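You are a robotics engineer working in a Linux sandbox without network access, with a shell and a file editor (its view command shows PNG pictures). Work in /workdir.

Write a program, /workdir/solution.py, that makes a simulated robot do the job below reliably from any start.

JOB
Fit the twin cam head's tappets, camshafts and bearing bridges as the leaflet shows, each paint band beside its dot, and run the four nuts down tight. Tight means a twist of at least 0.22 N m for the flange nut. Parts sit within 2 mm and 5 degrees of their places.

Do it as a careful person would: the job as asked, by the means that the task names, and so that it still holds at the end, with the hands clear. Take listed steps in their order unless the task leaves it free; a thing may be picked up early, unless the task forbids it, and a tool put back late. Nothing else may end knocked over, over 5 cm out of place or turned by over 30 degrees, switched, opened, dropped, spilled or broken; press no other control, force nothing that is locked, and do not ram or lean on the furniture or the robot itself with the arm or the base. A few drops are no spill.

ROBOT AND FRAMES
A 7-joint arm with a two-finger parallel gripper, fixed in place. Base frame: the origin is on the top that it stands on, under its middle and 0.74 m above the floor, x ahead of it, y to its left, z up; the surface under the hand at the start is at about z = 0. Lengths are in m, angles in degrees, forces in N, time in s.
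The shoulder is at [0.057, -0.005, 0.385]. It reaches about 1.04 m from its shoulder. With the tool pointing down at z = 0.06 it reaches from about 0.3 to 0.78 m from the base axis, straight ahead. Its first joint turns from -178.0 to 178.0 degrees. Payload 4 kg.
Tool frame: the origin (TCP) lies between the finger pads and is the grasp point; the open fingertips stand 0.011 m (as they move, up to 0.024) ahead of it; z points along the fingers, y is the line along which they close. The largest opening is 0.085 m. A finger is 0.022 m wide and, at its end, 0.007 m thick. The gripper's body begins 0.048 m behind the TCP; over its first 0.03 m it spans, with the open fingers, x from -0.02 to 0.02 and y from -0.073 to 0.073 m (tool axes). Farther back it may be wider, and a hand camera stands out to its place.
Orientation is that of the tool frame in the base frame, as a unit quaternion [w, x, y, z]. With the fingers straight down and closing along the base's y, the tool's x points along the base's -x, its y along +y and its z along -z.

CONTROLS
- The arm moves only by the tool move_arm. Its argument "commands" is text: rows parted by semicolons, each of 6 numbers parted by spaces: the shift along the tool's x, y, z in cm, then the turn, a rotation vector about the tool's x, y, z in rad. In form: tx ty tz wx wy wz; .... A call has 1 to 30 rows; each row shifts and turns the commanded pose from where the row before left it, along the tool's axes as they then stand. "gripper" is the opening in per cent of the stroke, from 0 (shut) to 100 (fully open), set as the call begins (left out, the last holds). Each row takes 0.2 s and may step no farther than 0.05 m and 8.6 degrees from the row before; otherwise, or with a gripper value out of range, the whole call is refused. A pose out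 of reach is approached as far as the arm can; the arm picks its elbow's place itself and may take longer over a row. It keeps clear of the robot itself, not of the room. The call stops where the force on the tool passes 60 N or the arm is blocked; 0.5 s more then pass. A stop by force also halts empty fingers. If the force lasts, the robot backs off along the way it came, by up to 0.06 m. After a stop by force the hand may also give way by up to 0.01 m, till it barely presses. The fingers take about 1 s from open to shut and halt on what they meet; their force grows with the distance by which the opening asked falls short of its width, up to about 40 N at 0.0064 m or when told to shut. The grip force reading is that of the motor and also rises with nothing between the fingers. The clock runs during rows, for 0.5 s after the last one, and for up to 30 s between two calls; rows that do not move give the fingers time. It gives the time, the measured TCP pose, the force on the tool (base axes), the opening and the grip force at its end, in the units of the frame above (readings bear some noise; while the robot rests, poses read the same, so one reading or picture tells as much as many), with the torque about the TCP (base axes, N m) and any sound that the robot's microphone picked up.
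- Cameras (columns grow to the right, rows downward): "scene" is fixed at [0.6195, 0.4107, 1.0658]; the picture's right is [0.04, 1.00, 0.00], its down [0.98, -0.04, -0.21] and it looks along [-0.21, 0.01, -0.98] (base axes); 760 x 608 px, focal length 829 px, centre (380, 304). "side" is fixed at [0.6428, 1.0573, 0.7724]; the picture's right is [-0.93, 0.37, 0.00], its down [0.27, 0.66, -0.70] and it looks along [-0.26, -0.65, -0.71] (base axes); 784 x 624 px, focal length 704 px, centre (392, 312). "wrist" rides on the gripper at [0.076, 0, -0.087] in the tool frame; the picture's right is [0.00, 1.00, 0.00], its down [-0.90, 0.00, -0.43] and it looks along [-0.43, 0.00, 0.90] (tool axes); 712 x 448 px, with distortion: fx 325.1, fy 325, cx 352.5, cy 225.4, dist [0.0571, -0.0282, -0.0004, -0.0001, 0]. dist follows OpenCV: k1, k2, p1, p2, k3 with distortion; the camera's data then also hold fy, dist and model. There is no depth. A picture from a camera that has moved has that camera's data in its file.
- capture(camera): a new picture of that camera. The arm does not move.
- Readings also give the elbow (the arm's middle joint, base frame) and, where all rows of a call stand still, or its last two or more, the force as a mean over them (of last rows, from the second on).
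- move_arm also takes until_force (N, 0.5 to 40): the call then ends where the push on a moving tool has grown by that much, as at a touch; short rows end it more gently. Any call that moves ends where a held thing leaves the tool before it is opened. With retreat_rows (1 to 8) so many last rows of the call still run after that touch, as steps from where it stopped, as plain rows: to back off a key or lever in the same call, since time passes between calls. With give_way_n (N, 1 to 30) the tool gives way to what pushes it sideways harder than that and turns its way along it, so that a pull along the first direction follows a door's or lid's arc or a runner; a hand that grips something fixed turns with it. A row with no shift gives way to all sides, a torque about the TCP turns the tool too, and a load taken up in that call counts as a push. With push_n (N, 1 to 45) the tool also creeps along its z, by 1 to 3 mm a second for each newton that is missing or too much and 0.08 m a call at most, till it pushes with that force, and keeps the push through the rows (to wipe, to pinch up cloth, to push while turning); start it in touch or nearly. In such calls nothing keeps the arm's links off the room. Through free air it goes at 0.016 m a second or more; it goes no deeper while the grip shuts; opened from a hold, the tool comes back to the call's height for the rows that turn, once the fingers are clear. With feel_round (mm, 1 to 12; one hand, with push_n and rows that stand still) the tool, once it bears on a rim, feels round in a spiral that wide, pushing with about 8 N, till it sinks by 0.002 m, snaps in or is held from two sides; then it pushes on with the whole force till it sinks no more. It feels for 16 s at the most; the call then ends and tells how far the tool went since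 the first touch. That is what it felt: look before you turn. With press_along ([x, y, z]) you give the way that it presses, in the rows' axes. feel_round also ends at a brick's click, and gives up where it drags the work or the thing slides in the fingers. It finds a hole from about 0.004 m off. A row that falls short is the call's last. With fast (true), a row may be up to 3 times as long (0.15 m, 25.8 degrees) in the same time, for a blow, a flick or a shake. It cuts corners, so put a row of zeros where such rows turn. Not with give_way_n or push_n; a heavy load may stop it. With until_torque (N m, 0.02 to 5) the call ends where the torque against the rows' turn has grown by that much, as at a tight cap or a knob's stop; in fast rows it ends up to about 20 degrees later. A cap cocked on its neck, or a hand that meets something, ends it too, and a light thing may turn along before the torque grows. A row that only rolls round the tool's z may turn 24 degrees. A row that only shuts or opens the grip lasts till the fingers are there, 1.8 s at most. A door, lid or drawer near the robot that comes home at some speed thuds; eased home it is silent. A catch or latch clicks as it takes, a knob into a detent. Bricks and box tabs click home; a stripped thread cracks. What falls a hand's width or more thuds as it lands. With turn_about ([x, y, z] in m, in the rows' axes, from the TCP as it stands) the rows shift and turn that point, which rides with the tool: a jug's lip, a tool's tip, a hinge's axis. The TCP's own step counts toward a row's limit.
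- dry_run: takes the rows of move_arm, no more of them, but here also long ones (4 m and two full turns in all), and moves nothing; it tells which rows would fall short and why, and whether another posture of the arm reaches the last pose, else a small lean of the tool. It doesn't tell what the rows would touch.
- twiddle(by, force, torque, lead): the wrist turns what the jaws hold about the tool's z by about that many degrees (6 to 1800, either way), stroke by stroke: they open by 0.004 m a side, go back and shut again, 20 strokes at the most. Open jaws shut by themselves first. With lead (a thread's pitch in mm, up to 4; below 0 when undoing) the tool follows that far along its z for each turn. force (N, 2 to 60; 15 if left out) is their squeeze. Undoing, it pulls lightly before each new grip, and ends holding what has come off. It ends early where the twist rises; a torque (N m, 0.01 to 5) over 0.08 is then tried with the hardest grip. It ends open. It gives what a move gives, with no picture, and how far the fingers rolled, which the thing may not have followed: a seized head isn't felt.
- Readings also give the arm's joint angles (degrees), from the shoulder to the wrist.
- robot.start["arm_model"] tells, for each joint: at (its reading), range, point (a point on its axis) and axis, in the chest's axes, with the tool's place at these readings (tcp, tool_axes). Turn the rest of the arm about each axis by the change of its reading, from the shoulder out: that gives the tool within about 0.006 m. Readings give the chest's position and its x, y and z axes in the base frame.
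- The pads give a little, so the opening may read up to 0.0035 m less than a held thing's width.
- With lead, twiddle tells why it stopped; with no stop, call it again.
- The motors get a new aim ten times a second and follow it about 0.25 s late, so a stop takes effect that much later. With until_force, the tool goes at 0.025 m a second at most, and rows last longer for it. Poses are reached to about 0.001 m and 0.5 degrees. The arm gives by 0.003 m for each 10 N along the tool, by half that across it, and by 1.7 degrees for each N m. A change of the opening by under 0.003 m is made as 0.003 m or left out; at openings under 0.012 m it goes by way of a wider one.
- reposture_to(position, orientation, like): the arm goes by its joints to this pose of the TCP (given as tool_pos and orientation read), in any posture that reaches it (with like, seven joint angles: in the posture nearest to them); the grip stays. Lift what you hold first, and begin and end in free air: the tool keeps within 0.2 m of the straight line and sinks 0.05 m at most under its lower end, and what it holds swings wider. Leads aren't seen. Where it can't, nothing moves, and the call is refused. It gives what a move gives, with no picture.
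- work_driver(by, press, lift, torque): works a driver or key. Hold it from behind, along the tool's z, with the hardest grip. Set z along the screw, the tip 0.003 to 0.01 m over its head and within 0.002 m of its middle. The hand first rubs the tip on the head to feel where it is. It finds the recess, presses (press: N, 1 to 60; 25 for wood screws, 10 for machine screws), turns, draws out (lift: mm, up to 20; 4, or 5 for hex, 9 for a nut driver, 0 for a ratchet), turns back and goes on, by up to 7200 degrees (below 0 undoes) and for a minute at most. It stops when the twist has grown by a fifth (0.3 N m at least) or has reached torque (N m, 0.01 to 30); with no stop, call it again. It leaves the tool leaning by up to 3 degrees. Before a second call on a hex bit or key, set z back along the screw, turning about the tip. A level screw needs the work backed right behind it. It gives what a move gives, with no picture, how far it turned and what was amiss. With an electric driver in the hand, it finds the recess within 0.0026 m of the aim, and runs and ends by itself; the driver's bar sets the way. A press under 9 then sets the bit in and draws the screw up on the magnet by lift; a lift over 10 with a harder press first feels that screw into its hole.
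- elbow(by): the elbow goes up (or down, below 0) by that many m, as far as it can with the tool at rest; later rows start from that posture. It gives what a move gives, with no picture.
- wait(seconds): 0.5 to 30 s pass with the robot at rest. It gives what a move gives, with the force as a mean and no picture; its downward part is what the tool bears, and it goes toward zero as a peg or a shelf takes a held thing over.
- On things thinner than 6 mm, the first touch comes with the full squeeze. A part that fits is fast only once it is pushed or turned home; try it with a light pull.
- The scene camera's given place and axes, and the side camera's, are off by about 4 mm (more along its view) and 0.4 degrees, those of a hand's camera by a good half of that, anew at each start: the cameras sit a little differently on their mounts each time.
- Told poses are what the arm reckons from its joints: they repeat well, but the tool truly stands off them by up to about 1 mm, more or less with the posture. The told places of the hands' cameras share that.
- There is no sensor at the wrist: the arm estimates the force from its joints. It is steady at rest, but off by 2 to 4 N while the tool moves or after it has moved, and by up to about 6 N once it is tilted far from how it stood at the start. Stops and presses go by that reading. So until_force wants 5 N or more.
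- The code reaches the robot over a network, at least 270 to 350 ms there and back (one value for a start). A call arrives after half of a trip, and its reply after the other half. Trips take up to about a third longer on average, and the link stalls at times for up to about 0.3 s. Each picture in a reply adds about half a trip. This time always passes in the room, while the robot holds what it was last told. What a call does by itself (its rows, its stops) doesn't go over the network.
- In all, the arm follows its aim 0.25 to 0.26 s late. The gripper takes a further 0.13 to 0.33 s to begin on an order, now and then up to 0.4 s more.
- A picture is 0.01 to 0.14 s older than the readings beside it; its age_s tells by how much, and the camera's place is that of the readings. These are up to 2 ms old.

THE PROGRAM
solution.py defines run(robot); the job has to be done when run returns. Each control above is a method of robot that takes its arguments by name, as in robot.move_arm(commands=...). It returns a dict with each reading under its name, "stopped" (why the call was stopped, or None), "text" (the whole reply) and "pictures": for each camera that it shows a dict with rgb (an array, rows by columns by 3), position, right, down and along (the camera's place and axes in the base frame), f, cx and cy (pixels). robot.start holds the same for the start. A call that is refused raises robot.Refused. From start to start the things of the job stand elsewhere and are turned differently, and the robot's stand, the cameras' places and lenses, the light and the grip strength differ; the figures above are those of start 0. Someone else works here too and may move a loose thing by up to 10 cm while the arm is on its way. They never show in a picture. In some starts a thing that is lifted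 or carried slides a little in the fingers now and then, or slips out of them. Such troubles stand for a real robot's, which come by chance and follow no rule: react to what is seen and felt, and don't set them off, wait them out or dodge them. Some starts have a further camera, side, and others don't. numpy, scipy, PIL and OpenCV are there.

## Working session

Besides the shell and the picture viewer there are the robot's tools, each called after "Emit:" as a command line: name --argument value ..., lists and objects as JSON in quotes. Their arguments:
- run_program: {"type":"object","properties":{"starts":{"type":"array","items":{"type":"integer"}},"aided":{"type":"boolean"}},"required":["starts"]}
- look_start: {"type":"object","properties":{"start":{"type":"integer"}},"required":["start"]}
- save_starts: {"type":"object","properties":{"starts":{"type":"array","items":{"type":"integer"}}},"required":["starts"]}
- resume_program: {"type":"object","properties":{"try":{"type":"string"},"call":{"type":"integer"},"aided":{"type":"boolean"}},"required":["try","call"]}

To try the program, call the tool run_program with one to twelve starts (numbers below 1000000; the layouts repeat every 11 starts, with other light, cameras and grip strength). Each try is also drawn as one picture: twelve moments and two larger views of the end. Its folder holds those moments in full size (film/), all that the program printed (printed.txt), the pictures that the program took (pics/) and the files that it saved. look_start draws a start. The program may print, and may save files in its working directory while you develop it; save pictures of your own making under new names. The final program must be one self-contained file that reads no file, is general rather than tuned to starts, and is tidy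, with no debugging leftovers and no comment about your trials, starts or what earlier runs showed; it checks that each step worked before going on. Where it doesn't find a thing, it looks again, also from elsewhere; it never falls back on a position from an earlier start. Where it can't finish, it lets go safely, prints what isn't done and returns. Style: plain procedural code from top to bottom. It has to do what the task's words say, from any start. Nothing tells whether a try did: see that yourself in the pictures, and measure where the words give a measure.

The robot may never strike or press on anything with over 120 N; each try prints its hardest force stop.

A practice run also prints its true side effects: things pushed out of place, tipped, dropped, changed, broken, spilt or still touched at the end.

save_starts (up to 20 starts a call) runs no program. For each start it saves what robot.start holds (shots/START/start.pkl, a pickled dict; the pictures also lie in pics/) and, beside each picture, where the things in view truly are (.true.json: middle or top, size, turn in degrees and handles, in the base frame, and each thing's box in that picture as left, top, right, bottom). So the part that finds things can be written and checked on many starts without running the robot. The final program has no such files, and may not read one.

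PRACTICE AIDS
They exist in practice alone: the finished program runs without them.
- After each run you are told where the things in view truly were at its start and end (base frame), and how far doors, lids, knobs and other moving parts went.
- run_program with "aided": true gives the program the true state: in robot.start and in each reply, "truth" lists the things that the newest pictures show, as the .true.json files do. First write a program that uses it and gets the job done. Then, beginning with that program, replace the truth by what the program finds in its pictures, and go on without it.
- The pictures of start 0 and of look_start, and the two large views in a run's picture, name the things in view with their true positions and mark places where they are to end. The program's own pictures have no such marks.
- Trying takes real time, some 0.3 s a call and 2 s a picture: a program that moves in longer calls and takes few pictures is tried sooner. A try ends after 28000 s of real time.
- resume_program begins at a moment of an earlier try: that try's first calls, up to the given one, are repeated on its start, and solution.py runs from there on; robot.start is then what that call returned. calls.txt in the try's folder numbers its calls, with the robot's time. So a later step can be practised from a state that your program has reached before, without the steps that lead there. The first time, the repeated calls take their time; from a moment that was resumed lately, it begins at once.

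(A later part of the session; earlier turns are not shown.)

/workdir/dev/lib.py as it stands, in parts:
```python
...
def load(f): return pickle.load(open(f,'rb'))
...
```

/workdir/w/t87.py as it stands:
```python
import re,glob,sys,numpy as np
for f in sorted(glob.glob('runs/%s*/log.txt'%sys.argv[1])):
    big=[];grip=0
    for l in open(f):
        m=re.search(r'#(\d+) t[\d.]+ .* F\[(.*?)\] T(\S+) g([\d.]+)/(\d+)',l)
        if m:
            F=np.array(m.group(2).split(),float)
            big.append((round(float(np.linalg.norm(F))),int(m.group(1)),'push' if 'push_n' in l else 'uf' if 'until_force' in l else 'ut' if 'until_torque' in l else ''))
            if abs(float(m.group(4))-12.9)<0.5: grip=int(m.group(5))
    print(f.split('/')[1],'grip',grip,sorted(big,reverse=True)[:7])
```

Emit:
run_program --starts '[88,89,90,91,92,93,94,95,96,97,98,99]'

```text
start 88: the program ran to its end; ended at 1171 s after 634 calls; force stops 0; side effects: none; picture: runs/038_start88/film.png
truly, at the start (base frame, m): twin cam head middle [0.41, 0.368, 0.058], turned 11.0 degrees; inlet tappet middle [0.333, 0.043, 0.017], turned 96.0 degrees; inlet tappet middle [0.327, 0.092, 0.017], turned 96.0 degrees; inlet tappet middle [0.322, 0.142, 0.017], turned 96.0 degrees; inlet tappet middle [0.316, 0.192, 0.017], turned 96.0 degrees; inlet camshaft middle [0.302, 0.682, 0.032], turned 89.0 degrees; exhaust tappet middle [0.387, 0.049, 0.017], turned 96.0 degrees; exhaust tappet middle [0.382, 0.098, 0.017], turned 96.0 degrees; exhaust tappet middle [0.376, 0.148, 0.017], turned 96.0 degrees; exhaust tappet middle [0.371, 0.198, 0.017], turned 96.0 degrees; exhaust camshaft middle [0.358, 0.681, 0.032], turned 89.0 degrees; bearing bridge middle [0.397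, 0.635, 0.014], turned -1.0 degrees; bearing bridge middle [0.431, 0.634, 0.014], turned -1.0 degrees; flange nut middle [0.442, 0.055, 0.015], turned 96.0 degrees; flange nut middle [0.437, 0.104, 0.015], turned 96.0 degrees; flange nut middle [0.431, 0.154, 0.015], turned 96.0 degrees
truly, at the end (base frame, m): twin cam head middle [0.41, 0.366, 0.058], turned 10.0 degrees; inlet tappet middle [0.479, 0.406, 0.058], turned -69.0 degrees; inlet tappet middle [0.439, 0.399, 0.058], turned 110.0 degrees; inlet tappet middle [0.371, 0.387, 0.058], turned 111.0 degrees; inlet tappet middle [0.331, 0.38, 0.058], turned 67.0 degrees; inlet camshaft middle [0.412, 0.395, 0.086], turned 10.0 degrees; exhaust tappet middle [0.489, 0.351, 0.058], turned -104.0 degrees; exhaust tappet middle [0.449, 0.344, 0.058], turned 157.0 degrees; exhaust tappet middle [0.381, 0.332, 0.058], turned 121.0 degrees; exhaust tappet middle [0.34, 0.325, 0.058], turned 111.0 degrees; exhaust camshaft middle [0.423, 0.34, 0.086], turned 10.0 degrees; bearing bridge middle [0.308, 0.348, 0.095], turned 10.0 degrees; bearing bridge middle [0.511, 0.383, 0.095], turned 10.0 degrees; flange nut middle [0.503, 0.43, 0.108], turned 147.0 degrees; flange nut middle [0.52, 0.337, 0.108], turned 148.0 degrees; flange nut middle [0.3, 0.395, 0.108], turned 88.0 degrees

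start 89: the program ran to its end; ended at 1152 s after 588 calls; force stops 0; side effects: none; picture: runs/038_start89/film.png
truly, at the start (base frame, m): twin cam head middle [0.387, 0.413, 0.058], turned 171.0 degrees; inlet tappet middle [0.328, 0.011, 0.017], turned 100.0 degrees; inlet tappet middle [0.319, 0.061, 0.017], turned 100.0 degrees; inlet tappet middle [0.311, 0.11, 0.017], turned 100.0 degrees; inlet tappet middle [0.302, 0.159, 0.017], turned 100.0 degrees; inlet camshaft middle [0.318, 0.678, 0.032], turned 85.0 degrees; exhaust tappet middle [0.382, 0.021, 0.017], turned 100.0 degrees; exhaust tappet middle [0.373, 0.07, 0.017], turned 100.0 degrees; exhaust tappet middle [0.365, 0.119, 0.017], turned 100.0 degrees; exhaust tappet middle [0.356, 0.169, 0.017], turned 100.0 degrees; exhaust camshaft middle [0.374, 0.673, 0.032], turned 85.0 degrees; bearing bridge middle [0.41, 0.625, 0.014], turned -5.0 degrees; bearing bridge middle [0.444, 0.622, 0.014], turned -5.0 degrees; flange nut middle [0.436, 0.03, 0.015], turned 100.0 degrees; flange nut middle [0.428, 0.08, 0.015], turned 100.0 degrees; flange nut middle [0.419, 0.129, 0.015], turned 100.0 degrees
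truly, at the end (base frame, m): twin cam head middle [0.391, 0.417, 0.058], turned 171.0 degrees; inlet tappet middle [0.312, 0.401, 0.058], turned 139.0 degrees; inlet tappet middle [0.353, 0.395, 0.058], turned 139.0 degrees; inlet tappet middle [0.421, 0.384, 0.058], turned 115.0 degrees; inlet tappet middle [0.461, 0.378, 0.058], turned 108.0 degrees; inlet camshaft middle [0.379, 0.39, 0.086], turned 171.0 degrees; exhaust tappet middle [0.321, 0.456, 0.058], turned 92.0 degrees; exhaust tappet middle [0.361, 0.45, 0.058], turned 160.0 degrees; exhaust tappet middle [0.429, 0.439, 0.058], turned 128.0 degrees; exhaust tappet middle [0.47, 0.433, 0.058], turned -87.0 degrees; exhaust camshaft middle [0.387, 0.446, 0.086], turned 171.0 degrees; bearing bridge middle [0.493, 0.401, 0.095], turned -9.0 degrees; bearing bridge middle [0.289, 0.433, 0.095], turned -9.0 degrees; flange nut middle [0.282, 0.386, 0.108], turned 94.0 degrees; flange nut middle [0.296, 0.48, 0.108], turned 64.0 degrees; flange nut middle [0.485, 0.354, 0.108], turned 94.0 degrees

start 90: the program ran to its end; ended at 1290 s after 695 calls; force stops 0; side effects: none; picture: runs/038_start90/film.png
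truly, at the start (base frame, m): twin cam head middle [0.343, 0.312, 0.058], turned 169.0 degrees; inlet tappet middle [0.737, 0.28, 0.017], turned -167.0 degrees; inlet tappet middle [0.688, 0.269, 0.017], turned -167.0 degrees; inlet tappet middle [0.639, 0.257, 0.017], turned -167.0 degrees; inlet tappet middle [0.59, 0.246, 0.017], turned -167.0 degrees; inlet camshaft middle [0.036, 0.265, 0.032], turned 172.0 degrees; exhaust tappet middle [0.724, 0.334, 0.017], turned -167.0 degrees; exhaust tappet middle [0.675, 0.322, 0.017], turned -167.0 degrees; exhaust tappet middle [0.627, 0.311, 0.017], turned -167.0 degrees; exhaust tappet middle [0.578, 0.3, 0.017], turned -167.0 degrees; exhaust camshaft middle [0.044, 0.32, 0.032], turned 172.0 degrees; bearing bridge middle [0.094, 0.353, 0.014], turned 82.0 degrees; bearing bridge middle [0.099, 0.387, 0.014], turned 82.0 degrees; flange nut middle [0.712, 0.387, 0.015], turned -167.0 degrees; flange nut middle [0.663, 0.376, 0.015], turned -167.0 degrees; flange nut middle [0.614, 0.365, 0.015], turned -167.0 degrees
truly, at the end (base frame, m): twin cam head middle [0.35, 0.315, 0.058], turned 169.0 degrees; inlet tappet middle [0.27, 0.302, 0.058], turned 31.0 degrees; inlet tappet middle [0.311, 0.294, 0.058], turned -149.0 degrees; inlet tappet middle [0.378, 0.281, 0.058], turned -151.0 degrees; inlet tappet middle [0.419, 0.273, 0.058], turned 90.0 degrees; inlet camshaft middle [0.338, 0.289, 0.086], turned 169.0 degrees; exhaust tappet middle [0.281, 0.357, 0.058], turned -1.0 degrees; exhaust tappet middle [0.321, 0.349, 0.058], turned -126.0 degrees; exhaust tappet middle [0.389, 0.336, 0.058], turned -149.0 degrees; exhaust tappet middle [0.429, 0.328, 0.058], turned 0.0 degrees; exhaust camshaft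 middle [0.348, 0.344, 0.086], turned 169.0 degrees; bearing bridge middle [0.451, 0.296, 0.095], turned -11.0 degrees; bearing bridge middle [0.249, 0.335, 0.095], turned 169.0 degrees; flange nut middle [0.24, 0.288, 0.108], turned -149.0 degrees; flange nut middle [0.258, 0.381, 0.108], turned 122.0 degrees; flange nut middle [0.442, 0.249, 0.108], turned -149.0 degrees

start 91: the program ran to its end; ended at 1294 s after 701 calls; force stops 0; side effects: none; picture: runs/038_start91/film.png
truly, at the start (base frame, m): twin cam head middle [0.36, 0.333, 0.058], turned 91.0 degrees; inlet tappet middle [0.298, -0.052, 0.017], turned 86.0 degrees; inlet tappet middle [0.302, -0.002, 0.017], turned 86.0 degrees; inlet tappet middle [0.305, 0.048, 0.017], turned 86.0 degrees; inlet tappet middle [0.309, 0.098, 0.017], turned 86.0 degrees; inlet camshaft middle [0.314, 0.629, 0.032], turned 92.0 degrees; exhaust tappet middle [0.353, -0.056, 0.017], turned 86.0 degrees; exhaust tappet middle [0.357, -0.006, 0.017], turned 86.0 degrees; exhaust tappet middle [0.36, 0.044, 0.017], turned 86.0 degrees; exhaust tappet middle [0.364, 0.094, 0.017], turned 86.0 degrees; exhaust camshaft middle [0.37, 0.631, 0.032], turned 92.0 degrees; bearing bridge middle [0.411, 0.587, 0.014], turned 2.0 degrees; bearing bridge middle [0.445, 0.588, 0.014], turned 2.0 degrees; flange nut middle [0.408, -0.06, 0.015], turned 86.0 degrees; flange nut middle [0.412, -0.01, 0.015], turned 86.0 degrees; flange nut middle [0.415, 0.04, 0.015], turned 86.0 degrees
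truly, at the end (base frame, m): twin cam head middle [0.37, 0.329, 0.058], turned 90.0 degrees; inlet tappet middle [0.342, 0.404, 0.058], turned 74.0 degrees; inlet tappet middle [0.342, 0.363, 0.058], turned 118.0 degrees; inlet tappet middle [0.342, 0.294, 0.058], turned 119.0 degrees; inlet tappet middle [0.342, 0.253, 0.058], turned 101.0 degrees; inlet camshaft middle [0.342, 0.337, 0.086], turned 90.0 degrees; exhaust tappet middle [0.398, 0.404, 0.058], turned 119.0 degrees; exhaust tappet middle [0.398, 0.363, 0.058], turned 164.0 degrees; exhaust tappet middle [0.398, 0.294, 0.058], turned 119.0 degrees; exhaust tappet middle [0.397, 0.253, 0.058], turned 171.0 degrees; exhaust camshaft middle [0.398, 0.337, 0.086], turned 90.0 degrees; bearing bridge middle [0.369, 0.225, 0.095], turned -90.0 degrees; bearing bridge middle [0.37, 0.432, 0.095], turned -90.0 degrees; flange nut middle [0.322, 0.432, 0.108], turned 15.0 degrees; flange nut middle [0.417, 0.432, 0.108], turned 106.0 degrees; flange nut middle [0.322, 0.226, 0.108], turned 106.0 degrees

start 92: the program ran to its end; ended at 1168 s after 627 calls; force stops 0; side effects: none; picture: runs/038_start92/film.png
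truly, at the start (base frame, m): twin cam head middle [0.338, 0.327, 0.058], turned -102.0 degrees; inlet tappet middle [0.708, 0.281, 0.017], turned -179.0 degrees; inlet tappet middle [0.658, 0.28, 0.017], turned -179.0 degrees; inlet tappet middle [0.608, 0.278, 0.017], turned -179.0 degrees; inlet tappet middle [0.558, 0.277, 0.017], turned -179.0 degrees; inlet camshaft middle [0.014, 0.28, 0.032], turned -172.0 degrees; exhaust tappet middle [0.706, 0.336, 0.017], turned -179.0 degrees; exhaust tappet middle [0.656, 0.335, 0.017], turned -179.0 degrees; exhaust tappet middle [0.606, 0.333, 0.017], turned -179.0 degrees; exhaust tappet middle [0.556, 0.332, 0.017], turned -179.0 degrees; exhaust camshaft middle [0.006, 0.335, 0.032], turned -172.0 degrees; bearing bridge middle [0.045, 0.381, 0.014], turned 98.0 degrees; bearing bridge middle [0.04, 0.415, 0.014], turned 98.0 degrees; flange nut middle [0.705, 0.391, 0.015], turned -179.0 degrees; flange nut middle [0.655, 0.39, 0.015], turned -179.0 degrees; flange nut middle [0.605, 0.388, 0.015], turned -179.0 degrees
truly, at the end (base frame, m): twin cam head middle [0.337, 0.327, 0.058], turned -102.0 degrees; inlet tappet middle [0.348, 0.248, 0.058], turned -100.0 degrees; inlet tappet middle [0.357, 0.288, 0.058], turned -158.0 degrees; inlet tappet middle [0.372, 0.355, 0.058], turned -158.0 degrees; inlet tappet middle [0.38, 0.395, 0.058], turned -158.0 degrees; inlet camshaft middle [0.363, 0.315, 0.086], turned -102.0 degrees; exhaust tappet middle [0.294, 0.26, 0.058], turned -2.0 degrees; exhaust tappet middle [0.302, 0.3, 0.058], turned -112.0 degrees; exhaust tappet middle [0.317, 0.367, 0.058], turned -158.0 degrees; exhaust tappet middle [0.326, 0.407, 0.058], turned 80.0 degrees; exhaust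 camshaft middle [0.308, 0.326, 0.086], turned -102.0 degrees; bearing bridge middle [0.359, 0.428, 0.095], turned 78.0 degrees; bearing bridge middle [0.315, 0.227, 0.095], turned 78.0 degrees; flange nut middle [0.362, 0.216, 0.108], turned -150.0 degrees; flange nut middle [0.269, 0.237, 0.108], turned 151.0 degrees; flange nut middle [0.405, 0.418, 0.108], turned 179.0 degrees

start 93: the program ran to its end; ended at 1127 s after 609 calls; force stops 0; side effects: none; picture: runs/038_start93/film.png
truly, at the start (base frame, m): twin cam head middle [0.363, 0.289, 0.058], turned 156.0 degrees; inlet tappet middle [0.333, -0.07, 0.017], turned 101.0 degrees; inlet tappet middle [0.324, -0.021, 0.017], turned 101.0 degrees; inlet tappet middle [0.314, 0.028, 0.017], turned 101.0 degrees; inlet tappet middle [0.304, 0.077, 0.017], turned 101.0 degrees; inlet camshaft middle [0.317, 0.645, 0.032], turned 97.0 degrees; exhaust tappet middle [0.387, -0.059, 0.017], turned 101.0 degrees; exhaust tappet middle [0.378, -0.01, 0.017], turned 101.0 degrees; exhaust tappet middle [0.368, 0.039, 0.017], turned 101.0 degrees; exhaust tappet middle [0.358, 0.088, 0.017], turned 101.0 degrees; exhaust camshaft middle [0.373, 0.652, 0.032], turned 97.0 degrees; bearing bridge middle [0.418, 0.612, 0.014], turned 7.0 degrees; bearing bridge middle [0.452, 0.616, 0.014], turned 7.0 degrees; flange nut middle [0.441, -0.049, 0.015], turned 101.0 degrees; flange nut middle [0.432, 0.0, 0.015], turned 101.0 degrees; flange nut middle [0.422, 0.049, 0.015], turned 101.0 degrees
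truly, at the end (base frame, m): twin cam head middle [0.369, 0.292, 0.058], turned 157.0 degrees; inlet tappet middle [0.289, 0.297, 0.058], turned 78.0 degrees; inlet tappet middle [0.326, 0.28, 0.058], turned 139.0 degrees; inlet tappet middle [0.39, 0.253, 0.058], turned 139.0 degrees; inlet tappet middle [0.427, 0.236, 0.058], turned 109.0 degrees; inlet camshaft middle [0.351, 0.269, 0.086], turned 157.0 degrees; exhaust tappet middle [0.311, 0.348, 0.058], turned -175.0 degrees; exhaust tappet middle [0.348, 0.332, 0.058], turned 155.0 degrees; exhaust tappet middle [0.412, 0.304, 0.058], turned 122.0 degrees; exhaust tappet middle [0.449, 0.288, 0.058], turned 124.0 degrees; exhaust camshaft middle [0.372, 0.321, 0.086], turned 157.0 degrees; bearing bridge middle [0.464, 0.251, 0.095], turned -23.0 degrees; bearing bridge middle [0.275, 0.333, 0.095], turned -23.0 degrees; flange nut middle [0.255, 0.289, 0.108], turned 142.0 degrees; flange nut middle [0.293, 0.377, 0.108], turned 52.0 degrees; flange nut middle [0.444, 0.208, 0.108], turned 82.0 degrees

start 94: the program ran to its end; ended at 1249 s after 630 calls; force stops 0; side effects: none; picture: runs/038_start94/film.png
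truly, at the start (base frame, m): twin cam head middle [0.353, 0.415, 0.058], turned 159.0 degrees; inlet tappet middle [0.748, 0.35, 0.017], turned -161.0 degrees; inlet tappet middle [0.7, 0.333, 0.017], turned -161.0 degrees; inlet tappet middle [0.653, 0.317, 0.017], turned -161.0 degrees; inlet tappet middle [0.606, 0.3, 0.017], turned -161.0 degrees; inlet camshaft middle [0.028, 0.326, 0.032], turned 165.0 degrees; exhaust tappet middle [0.729, 0.401, 0.017], turned -161.0 degrees; exhaust tappet middle [0.682, 0.385, 0.017], turned -161.0 degrees; exhaust tappet middle [0.635, 0.369, 0.017], turned -161.0 degrees; exhaust tappet middle [0.588, 0.352, 0.017], turned -161.0 degrees; exhaust camshaft middle [0.042, 0.38, 0.032], turned 165.0 degrees; bearing bridge middle [0.096, 0.407, 0.014], turned 75.0 degrees; bearing bridge middle [0.105, 0.44, 0.014], turned 75.0 degrees; flange nut middle [0.711, 0.453, 0.015], turned -161.0 degrees; flange nut middle [0.664, 0.437, 0.015], turned -161.0 degrees; flange nut middle [0.617, 0.421, 0.015], turned -161.0 degrees
truly, at the end (base frame, m): twin cam head middle [0.359, 0.419, 0.058], turned 159.0 degrees; inlet tappet middle [0.279, 0.42, 0.058], turned -60.0 degrees; inlet tappet middle [0.317, 0.405, 0.058], turned -137.0 degrees; inlet tappet middle [0.382, 0.381, 0.058], turned -139.0 degrees; inlet tappet middle [0.42, 0.366, 0.058], turned -3.0 degrees; inlet camshaft middle [0.343, 0.395, 0.086], turned 159.0 degrees; exhaust tappet middle [0.299, 0.472, 0.058], turned 11.0 degrees; exhaust tappet middle [0.337, 0.458, 0.058], turned -122.0 degrees; exhaust tappet middle [0.401, 0.433, 0.058], turned -135.0 degrees; exhaust tappet middle [0.44, 0.418, 0.058], turned -77.0 degrees; exhaust camshaft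 middle [0.363, 0.448, 0.086], turned 159.0 degrees; bearing bridge middle [0.263, 0.456, 0.095], turned -21.0 degrees; bearing bridge middle [0.456, 0.383, 0.095], turned -21.0 degrees; flange nut middle [0.246, 0.411, 0.108], turned -152.0 degrees; flange nut middle [0.28, 0.5, 0.108], turned 117.0 degrees; flange nut middle [0.439, 0.338, 0.108], turned 178.0 degrees

start 95: the program ran to its end; ended at 1132 s after 576 calls; force stops 0; side effects: none; picture: runs/038_start95/film.png
truly, at the start (base frame, m): twin cam head middle [0.259, 0.321, 0.058], turned -107.0 degrees; inlet tappet middle [0.674, 0.251, 0.017], turned 170.0 degrees; inlet tappet middle [0.625, 0.26, 0.017], turned 170.0 degrees; inlet tappet middle [0.575, 0.268, 0.017], turned 170.0 degrees; inlet tappet middle [0.526, 0.277, 0.017], turned 170.0 degrees; inlet camshaft middle [-0.023, 0.271, 0.032], turned -177.0 degrees; exhaust tappet middle [0.683, 0.305, 0.017], turned 170.0 degrees; exhaust tappet middle [0.634, 0.314, 0.017], turned 170.0 degrees; exhaust tappet middle [0.585, 0.322, 0.017], turned 170.0 degrees; exhaust tappet middle [0.536, 0.331, 0.017], turned 170.0 degrees; exhaust camshaft middle [-0.026, 0.327, 0.032], turned -177.0 degrees; bearing bridge middle [0.017, 0.37, 0.014], turned 93.0 degrees; bearing bridge middle [0.015, 0.404, 0.014], turned 93.0 degrees; flange nut middle [0.693, 0.359, 0.015], turned 170.0 degrees; flange nut middle [0.643, 0.368, 0.015], turned 170.0 degrees; flange nut middle [0.594, 0.377, 0.015], turned 170.0 degrees
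truly, at the end (base frame, m): twin cam head middle [0.258, 0.322, 0.058], turned -107.0 degrees; inlet tappet middle [0.263, 0.242, 0.058], turned -180.0 degrees; inlet tappet middle [0.275, 0.281, 0.058], turned -164.0 degrees; inlet tappet middle [0.295, 0.347, 0.058], turned -120.0 degrees; inlet tappet middle [0.308, 0.385, 0.058], turned -121.0 degrees; inlet camshaft middle [0.283, 0.306, 0.086], turned -107.0 degrees; exhaust tappet middle [0.209, 0.258, 0.058], turned -119.0 degrees; exhaust tappet middle [0.221, 0.297, 0.058], turned -165.0 degrees; exhaust tappet middle [0.242, 0.363, 0.058], turned -164.0 degrees; exhaust tappet middle [0.254, 0.402, 0.058], turned -164.0 degrees; exhaust camshaft middle [0.23, 0.323, 0.086], turned -107.0 degrees; bearing bridge middle [0.289, 0.421, 0.095], turned 73.0 degrees; bearing bridge middle [0.227, 0.224, 0.095], turned 73.0 degrees; flange nut middle [0.273, 0.209, 0.108], turned -151.0 degrees; flange nut middle [0.182, 0.238, 0.108], turned 151.0 degrees; flange nut middle [0.335, 0.406, 0.108], turned 180.0 degrees

start 96: the program ran to its end; ended at 1496 s after 848 calls; force stops 0; side effects: none; picture: runs/038_start96/film.png
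truly, at the start (base frame, m): twin cam head middle [0.244, 0.327, 0.058], turned 78.0 degrees; inlet tappet middle [0.698, 0.303, 0.017], turned -160.0 degrees; inlet tappet middle [0.651, 0.287, 0.017], turned -160.0 degrees; inlet tappet middle [0.604, 0.27, 0.017], turned -160.0 degrees; inlet tappet middle [0.557, 0.253, 0.017], turned -160.0 degrees; inlet camshaft middle [-0.013, 0.25, 0.032], turned 174.0 degrees; exhaust tappet middle [0.679, 0.355, 0.017], turned -160.0 degrees; exhaust tappet middle [0.632, 0.338, 0.017], turned -160.0 degrees; exhaust tappet middle [0.585, 0.322, 0.017], turned -160.0 degrees; exhaust tappet middle [0.538, 0.305, 0.017], turned -160.0 degrees; exhaust camshaft middle [-0.007, 0.305, 0.032], turned 174.0 degrees; bearing bridge middle [0.042, 0.34, 0.014], turned 84.0 degrees; bearing bridge middle [0.045, 0.374, 0.014], turned 84.0 degrees; flange nut middle [0.661, 0.407, 0.015], turned -160.0 degrees; flange nut middle [0.614, 0.39, 0.015], turned -160.0 degrees; flange nut middle [0.567, 0.374, 0.015], turned -160.0 degrees
truly, at the end (base frame, m): twin cam head middle [0.251, 0.323, 0.058], turned 78.0 degrees; inlet tappet middle [0.24, 0.402, 0.058], turned -92.0 degrees; inlet tappet middle [0.231, 0.362, 0.058], turned -129.0 degrees; inlet tappet middle [0.216, 0.295, 0.058], turned -129.0 degrees; inlet tappet middle [0.208, 0.255, 0.058], turned -93.0 degrees; inlet camshaft middle [0.225, 0.336, 0.086], turned 78.0 degrees; exhaust tappet middle [0.294, 0.39, 0.058], turned -141.0 degrees; exhaust tappet middle [0.286, 0.35, 0.058], turned -95.0 degrees; exhaust tappet middle [0.271, 0.283, 0.058], turned -140.0 degrees; exhaust tappet middle [0.262, 0.243, 0.058], turned -130.0 degrees; exhaust camshaft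 middle [0.28, 0.325, 0.086], turned 78.0 degrees; bearing bridge middle [0.229, 0.222, 0.095], turned 78.0 degrees; bearing bridge middle [0.273, 0.423, 0.095], turned 78.0 degrees; flange nut middle [0.226, 0.434, 0.108], turned 120.0 degrees; flange nut middle [0.319, 0.413, 0.108], turned -119.0 degrees; flange nut middle [0.182, 0.232, 0.108], turned -150.0 degrees

start 97: the program ran to its end; ended at 1144 s after 595 calls; force stops 0; side effects: none; picture: runs/038_start97/film.png
truly, at the start (base frame, m): twin cam head middle [0.476, 0.002, 0.058], turned 5.0 degrees; inlet tappet middle [0.707, -0.306, 0.017], turned 144.0 degrees; inlet tappet middle [0.666, -0.277, 0.017], turned 144.0 degrees; inlet tappet middle [0.626, -0.247, 0.017], turned 144.0 degrees; inlet tappet middle [0.585, -0.218, 0.017], turned 144.0 degrees; inlet camshaft middle [0.196, 0.183, 0.032], turned 139.0 degrees; exhaust tappet middle [0.739, -0.262, 0.017], turned 144.0 degrees; exhaust tappet middle [0.699, -0.232, 0.017], turned 144.0 degrees; exhaust tappet middle [0.658, -0.203, 0.017], turned 144.0 degrees; exhaust tappet middle [0.618, -0.174, 0.017], turned 144.0 degrees; exhaust camshaft middle [0.233, 0.225, 0.032], turned 139.0 degrees; bearing bridge middle [0.293, 0.225, 0.014], turned 49.0 degrees; bearing bridge middle [0.316, 0.25, 0.014], turned 49.0 degrees; flange nut middle [0.771, -0.217, 0.015], turned 144.0 degrees; flange nut middle [0.731, -0.188, 0.015], turned 144.0 degrees; flange nut middle [0.691, -0.159, 0.015], turned 144.0 degrees
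truly, at the end (base frame, m): twin cam head middle [0.475, -0.004, 0.058], turned 5.0 degrees; inlet tappet middle [0.548, 0.029, 0.058], turned 175.0 degrees; inlet tappet middle [0.507, 0.026, 0.058], turned 163.0 degrees; inlet tappet middle [0.438, 0.021, 0.058], turned 165.0 degrees; inlet tappet middle [0.397, 0.017, 0.058], turned -100.0 degrees; inlet camshaft middle [0.48, 0.024, 0.086], turned 5.0 degrees; exhaust tappet middle [0.552, -0.027, 0.058], turned 152.0 degrees; exhaust tappet middle [0.511, -0.03, 0.058], turned -162.0 degrees; exhaust tappet middle [0.443, -0.035, 0.058], turned 165.0 degrees; exhaust tappet middle [0.402, -0.038, 0.058], turned 174.0 degrees; exhaust camshaft middle [0.485, -0.032, 0.086], turned 5.0 degrees; bearing bridge middle [0.372, -0.013, 0.095], turned 4.0 degrees; bearing bridge middle [0.577, 0.003, 0.095], turned 5.0 degrees; flange nut middle [0.574, 0.051, 0.108], turned 49.0 degrees; flange nut middle [0.581, -0.044, 0.108], turned 169.0 degrees; flange nut middle [0.368, 0.035, 0.108], turned 139.0 degrees

start 98: the program ran to its end; ended at 1144 s after 583 calls; force stops 0; side effects: none; picture: runs/038_start98/film.png
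truly, at the start (base frame, m): twin cam head middle [0.321, 0.405, 0.058], turned 175.0 degrees; inlet tappet middle [0.719, 0.319, 0.017], turned -177.0 degrees; inlet tappet middle [0.669, 0.316, 0.017], turned -177.0 degrees; inlet tappet middle [0.619, 0.313, 0.017], turned -177.0 degrees; inlet tappet middle [0.57, 0.31, 0.017], turned -177.0 degrees; inlet camshaft middle [0.033, 0.323, 0.032], turned -169.0 degrees; exhaust tappet middle [0.716, 0.374, 0.017], turned -177.0 degrees; exhaust tappet middle [0.666, 0.371, 0.017], turned -177.0 degrees; exhaust tappet middle [0.616, 0.368, 0.017], turned -177.0 degrees; exhaust tappet middle [0.566, 0.365, 0.017], turned -177.0 degrees; exhaust camshaft middle [0.022, 0.378, 0.032], turned -169.0 degrees; bearing bridge middle [0.058, 0.427, 0.014], turned 101.0 degrees; bearing bridge middle [0.052, 0.46, 0.014], turned 101.0 degrees; flange nut middle [0.713, 0.429, 0.015], turned -177.0 degrees; flange nut middle [0.663, 0.426, 0.015], turned -177.0 degrees; flange nut middle [0.613, 0.423, 0.015], turned -177.0 degrees
truly, at the end (base frame, m): twin cam head middle [0.324, 0.408, 0.058], turned 175.0 degrees; inlet tappet middle [0.246, 0.387, 0.058], turned 0.0 degrees; inlet tappet middle [0.287, 0.384, 0.058], turned -151.0 degrees; inlet tappet middle [0.356, 0.377, 0.058], turned -152.0 degrees; inlet tappet middle [0.396, 0.374, 0.058], turned -135.0 degrees; inlet camshaft middle [0.314, 0.381, 0.086], turned 175.0 degrees; exhaust tappet middle [0.251, 0.443, 0.058], turned 1.0 degrees; exhaust tappet middle [0.292, 0.439, 0.058], turned -125.0 degrees; exhaust tappet middle [0.36, 0.433, 0.058], turned -152.0 degrees; exhaust tappet middle [0.401, 0.429, 0.058], turned 1.0 degrees; exhaust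 camshaft middle [0.319, 0.437, 0.086], turned 175.0 degrees; bearing bridge middle [0.427, 0.399, 0.095], turned -5.0 degrees; bearing bridge middle [0.221, 0.418, 0.095], turned 175.0 degrees; flange nut middle [0.217, 0.37, 0.108], turned -139.0 degrees; flange nut middle [0.225, 0.465, 0.108], turned 132.0 degrees; flange nut middle [0.422, 0.352, 0.108], turned 161.0 degrees

start 99: the program ran to its end; ended at 1114 s after 591 calls; force stops 0; side effects: none; picture: runs/038_start99/film.png
truly, at the start (base frame, m): twin cam head middle [0.41, 0.368, 0.058], turned 11.0 degrees; inlet tappet middle [0.333, 0.043, 0.017], turned 96.0 degrees; inlet tappet middle [0.327, 0.092, 0.017], turned 96.0 degrees; inlet tappet middle [0.322, 0.142, 0.017], turned 96.0 degrees; inlet tappet middle [0.316, 0.192, 0.017], turned 96.0 degrees; inlet camshaft middle [0.302, 0.682, 0.032], turned 89.0 degrees; exhaust tappet middle [0.387, 0.049, 0.017], turned 96.0 degrees; exhaust tappet middle [0.382, 0.098, 0.017], turned 96.0 degrees; exhaust tappet middle [0.376, 0.148, 0.017], turned 96.0 degrees; exhaust tappet middle [0.371, 0.198, 0.017], turned 96.0 degrees; exhaust camshaft middle [0.358, 0.681, 0.032], turned 89.0 degrees; bearing bridge middle [0.397, 0.635, 0.014], turned -1.0 degrees; bearing bridge middle [0.431, 0.634, 0.014], turned -1.0 degrees; flange nut middle [0.442, 0.055, 0.015], turned 96.0 degrees; flange nut middle [0.437, 0.104, 0.015], turned 96.0 degrees; flange nut middle [0.431, 0.154, 0.015], turned 96.0 degrees
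truly, at the end (base frame, m): twin cam head middle [0.41, 0.367, 0.058], turned 11.0 degrees; inlet tappet middle [0.479, 0.409, 0.058], turned -68.0 degrees; inlet tappet middle [0.439, 0.401, 0.058], turned 122.0 degrees; inlet tappet middle [0.371, 0.388, 0.058], turned 122.0 degrees; inlet tappet middle [0.331, 0.381, 0.058], turned 76.0 degrees; inlet camshaft middle [0.413, 0.396, 0.086], turned 11.0 degrees; exhaust tappet middle [0.489, 0.354, 0.058], turned -104.0 degrees; exhaust tappet middle [0.449, 0.346, 0.058], turned 155.0 degrees; exhaust tappet middle [0.381, 0.333, 0.058], turned 122.0 degrees; exhaust tappet middle [0.341, 0.326, 0.058], turned 111.0 degrees; exhaust camshaft middle [0.423, 0.341, 0.086], turned 11.0 degrees; bearing bridge middle [0.309, 0.348, 0.095], turned 11.0 degrees; bearing bridge middle [0.512, 0.386, 0.095], turned 11.0 degrees; flange nut middle [0.503, 0.433, 0.108], turned -154.0 degrees; flange nut middle [0.52, 0.34, 0.108], turned 117.0 degrees; flange nut middle [0.3, 0.395, 0.108], turned 117.0 degrees
```

```bash
cd /workdir; for d in runs/038_start*; do echo "== $d: $(ls $d/pics | grep -c png) pics; printed: $(cat $d/printed.txt | tr '\n' '|' | cut -c1-300)"; done; ls runs/038_start96/film; python3 w/t87.py 038 | tail -30; cmp solution.py runs/038_start88/solution.py && echo same
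```

```text
== runs/038_start88: 145 pics; printed: 
== runs/038_start89: 141 pics; printed: 
== runs/038_start90: 145 pics; printed: 
== runs/038_start91: 171 pics; printed: 
== runs/038_start92: 143 pics; printed: 
== runs/038_start93: 142 pics; printed: 
== runs/038_start94: 145 pics; printed: 
== runs/038_start95: 141 pics; printed: 
== runs/038_start96: 189 pics; printed: 
== runs/038_start97: 142 pics; printed: 
== runs/038_start98: 141 pics; printed: 
== runs/038_start99: 141 pics; printed: 
00_0s.png
01_42s.png
02_91s.png
03_150s.png
04_233s.png
05_363s.png
06_510s.png
07_668s.png
08_828s.png
09_1027s.png
10_1266s.png
11_1496s.png
same
```

View /workdir/runs/038_start96/film.png

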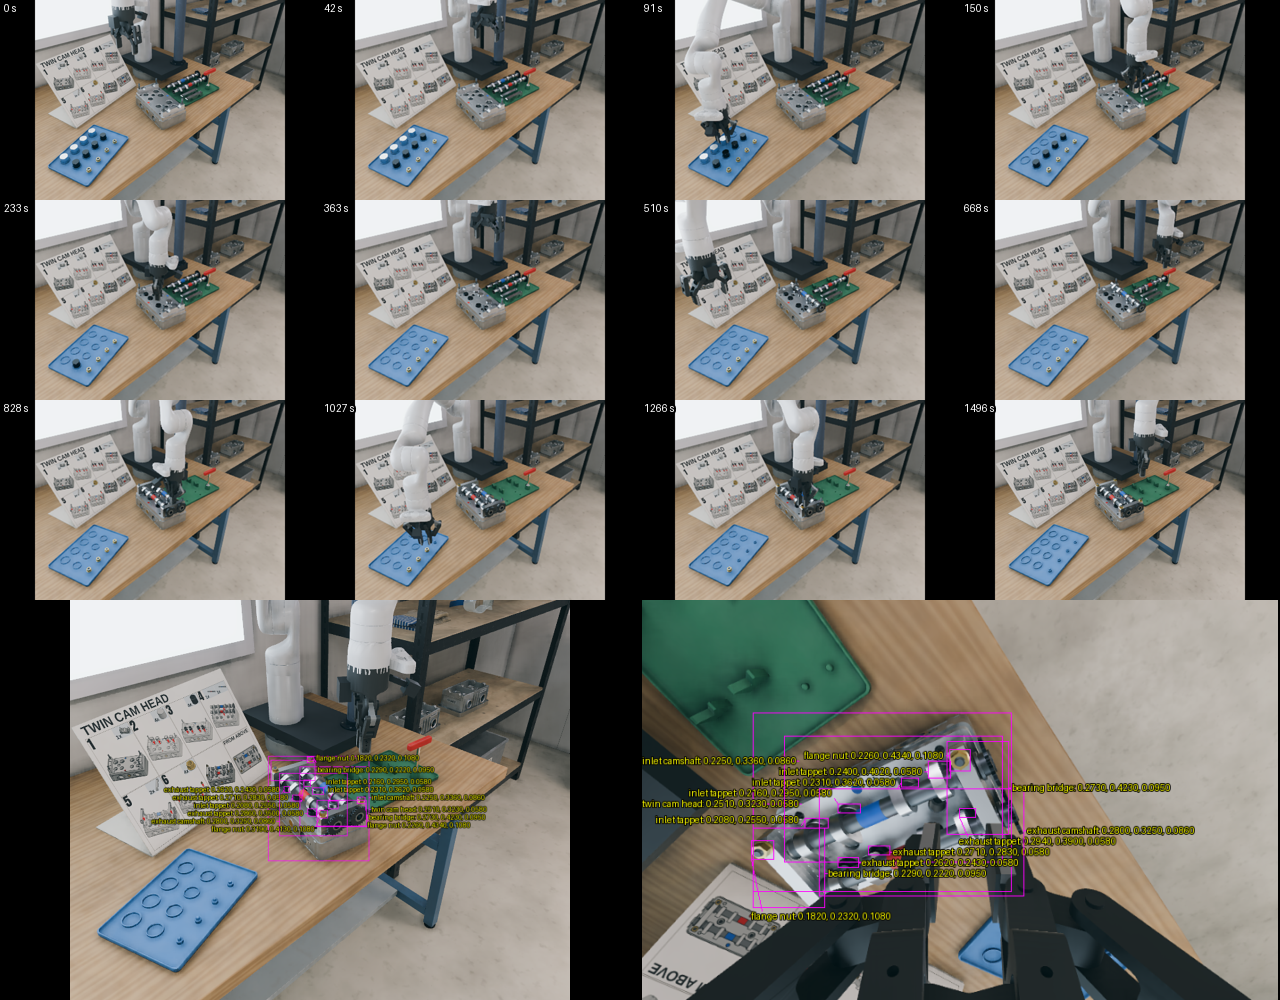

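```bash
cd /workdir && cat w/t87.py; cat dev/pics.py; head -c 600 runs/038_start96/calls.txt; python3 - <<'E'
import pickle
r=pickle.load(open('runs/038_start96/replies.pkl','rb'))
print(type(r),len(r))
x=r[5] if isinstance(r,list) else list(r.items())[5]
print(str(x)[:1500])
try:
    s=pickle.load(open('runs/038_start96/states.pkl','rb'))
    print(type(s))
except Exception as e: print(e)
E
```

```text
import re,glob,sys,numpy as np
for f in sorted(glob.glob('runs/%s*/log.txt'%sys.argv[1])):
    big=[];grip=0
    for l in open(f):
        m=re.search(r'#(\d+) t[\d.]+ .* F\[(.*?)\] T(\S+) g([\d.]+)/(\d+)',l)
        if m:
            F=np.array(m.group(2).split(),float)
            big.append((round(float(np.linalg.norm(F))),int(m.group(1)),'push' if 'push_n' in l else 'uf' if 'until_force' in l else 'ut' if 'until_torque' in l else ''))
            if abs(float(m.group(4))-12.9)<0.5: grip=int(m.group(5))
    print(f.split('/')[1],'grip',grip,sorted(big,reverse=True)[:7])
# usage: pics.py run cols scale n[@x0,y0,x1,y1] ...   -> w/a.png
import sys
exec(open('/workdir/dev/lib.py').read())
run,cols,sc=sys.argv[1],int(sys.argv[2]),float(sys.argv[3]); ims=[]
for a in sys.argv[4:]:
    r=run
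    if ':' in a: r,a=a.split(':')
    n,*c=a.split('@'); im=raw(r,int(n))[:,:,::-1]
    if c: x0,y0,x1,y1=map(int,c[0].split(',')); im=im[y0:y1,x0:x1]
    im=cv2.resize(im,None,fx=sc,fy=sc,interpolation=cv2.INTER_CUBIC if sc>1 else cv2.INTER_AREA)
    cv2.putText(im,(r[9:]+' ' if r!=run else '')+n,(4,16),0,.55,(0,255,255),2); ims.append(im)
sheet(ims,cols)
1 0.2 s capture
2 2.8 s move_arm
3 3.1 s capture
4 5.4 s move_arm
5 5.7 s capture
6 9.7 s move_arm
7 10.0 s capture
8 14.0 s move_arm
9 14.3 s capture
10 14.9 s capture
11 19.9 s move_arm
12 20.3 s capture
13 24.0 s move_arm
14 24.4 s capture
15 27.9 s move_arm
16 28.2 s capture
17 34.1 s move_arm
18 34.4 s capture
19 42.2 s move_arm
20 45.6 s move_arm
21 45.9 s capture
22 49.1 s move_arm
23 49.4 s capture
24 51.8 s move_arm
25 52.3 s dry_run
26 52.6 s dry_run
27 55.9 s move_arm
28 56.2 s capture
29 58.0 s move_arm
30 58.3 s capture
31 61.7 s move_arm
32 63.4 s move_arm
33 67.4 s move_arm
34 6Traceback (most recent call last):
  File "<stdin>", line 2, in <module>
FileNotFoundError: [Errno 2] No such file or directory: 'runs/038_start96/replies.pkl'
```

```bash
cd /workdir && ls runs/038_start96 runs/038_start96/pics | head -30; cat dev/lib.py | head -40; python3 - <<'E'
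import glob,cv2,numpy as np,re
ims=[]
for d in sorted(glob.glob('runs/038_start*')):
    ps=sorted(glob.glob(d+'/pics/*wrist.png'))
    print(d,ps[-6:])
    break
E
```

```text
runs/038_start96:
calls.txt
film
film.png
pics
printed.txt
solution.py

runs/038_start96/pics:
000_scene.json
000_scene.png
000_side.json
000_side.png
000_wrist.json
000_wrist.png
001_scene.json
001_scene.png
003_wrist.json
003_wrist.png
006_wrist.json
006_wrist.png
008_wrist.json
008_wrist.png
011_wrist.json
011_wrist.png
012_scene.json
012_scene.png
015_wrist.json
015_wrist.png
017_wrist.json
import pickle, glob, json, time
for f in ('p1','p2','p3'): exec(compile(open('/workdir/src/%s.py'%f).read(),f,'exec'))
np.set_printoptions(precision=4, suppress=True, linewidth=200)
def load(f): return pickle.load(open(f,'rb'))
arm.bias=np.zeros(3); world.mount=(np.zeros(3),np.eye(3)); world.balance=np.ones(3,np.float32); world.fitted=[]; world.held=None; world.pans=[]; world.balked=[]; world.homes={}; world.easel=np.zeros((0,3))
def truth_of(s):
    T={}
    for f in glob.glob(f'/workdir/shots/{s}/pics/*.true.json'):
        for t in json.load(open(f))['things']: T[(t['name'],tuple(t['centre']))]=t
    return list(T.values())
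def draw(cam,things,name=None,sc=2):
    im=np.nan_to_num(cam.image,nan=128).clip(0,255).astype(np.uint8)[:,:,::-1]; im=cv2.resize(im,None,fx=sc,fy=sc,interpolation=cv2.INTER_CUBIC)
    for k,pose in things:
        for u,v in project(cam,outline_of(k,pose,cam)[:,0]): cv2.circle(im,(int(round((u+.5)*sc-.5)),int(round((v+.5)*sc-.5))),1,(0,255,255),-1)
    if name: cv2.imwrite(name,im)
    return im
def cam_from(f,gap=None):
    p=load(f); arm.pose=(p['p'],p['R']); arm.gap=p.get('gap',0.0852) if gap is None else gap
    return camera_of(p,True)
def stream(f):
    out=[]
    with open(f,'rb') as h:
        while True:
            try: out.append(pickle.load(h))
            except EOFError: return out
import warnings; warnings.simplefilter('ignore')
_cache={}
def run_data(run):
    if run not in _cache: _cache[run]=(stream('/workdir/runs/%s/replies.pkl'%run),{s[0]:s for s in stream('/workdir/runs/%s/states.pkl'%run)})
    return _cache[run]
def decoded(p): return dict(p,rgb=cv2.imdecode(p['rgb'],cv2.IMREAD_COLOR))
def at(run,n):
    """restore world/arm as at picture n and return its cam"""
    R,S=run_data(run); vars(world).update(S[n][1]); vars(arm).update(S[n][2])
    name,p=list(R[n][2]['pictures'].items())[0]
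    return camera_of(decoded(p),name=='wrist')
def raw(run,n): return list(map(decoded,run_data(run)[0][n][2]['pictures'].values()))[0]['rgb']
def sheet(ims,cols,name='/workdir/w/a.png'):
    H=max(i.shape[0] for i in ims);W=max(i.shape[1] for i in ims)
    ims=[cv2.copyMakeBorder(i,0,H-i.shape[0],0,W-i.shape[1],0) for i in ims]
runs/038_start88 ['runs/038_start88/pics/627_wrist.png', 'runs/038_start88/pics/634_wrist.png', 'runs/038_start88/pics/652_wrist.png', 'runs/038_start88/pics/668_wrist.png', 'runs/038_start88/pics/676_wrist.png', 'runs/038_start88/pics/685_wrist.png']
```

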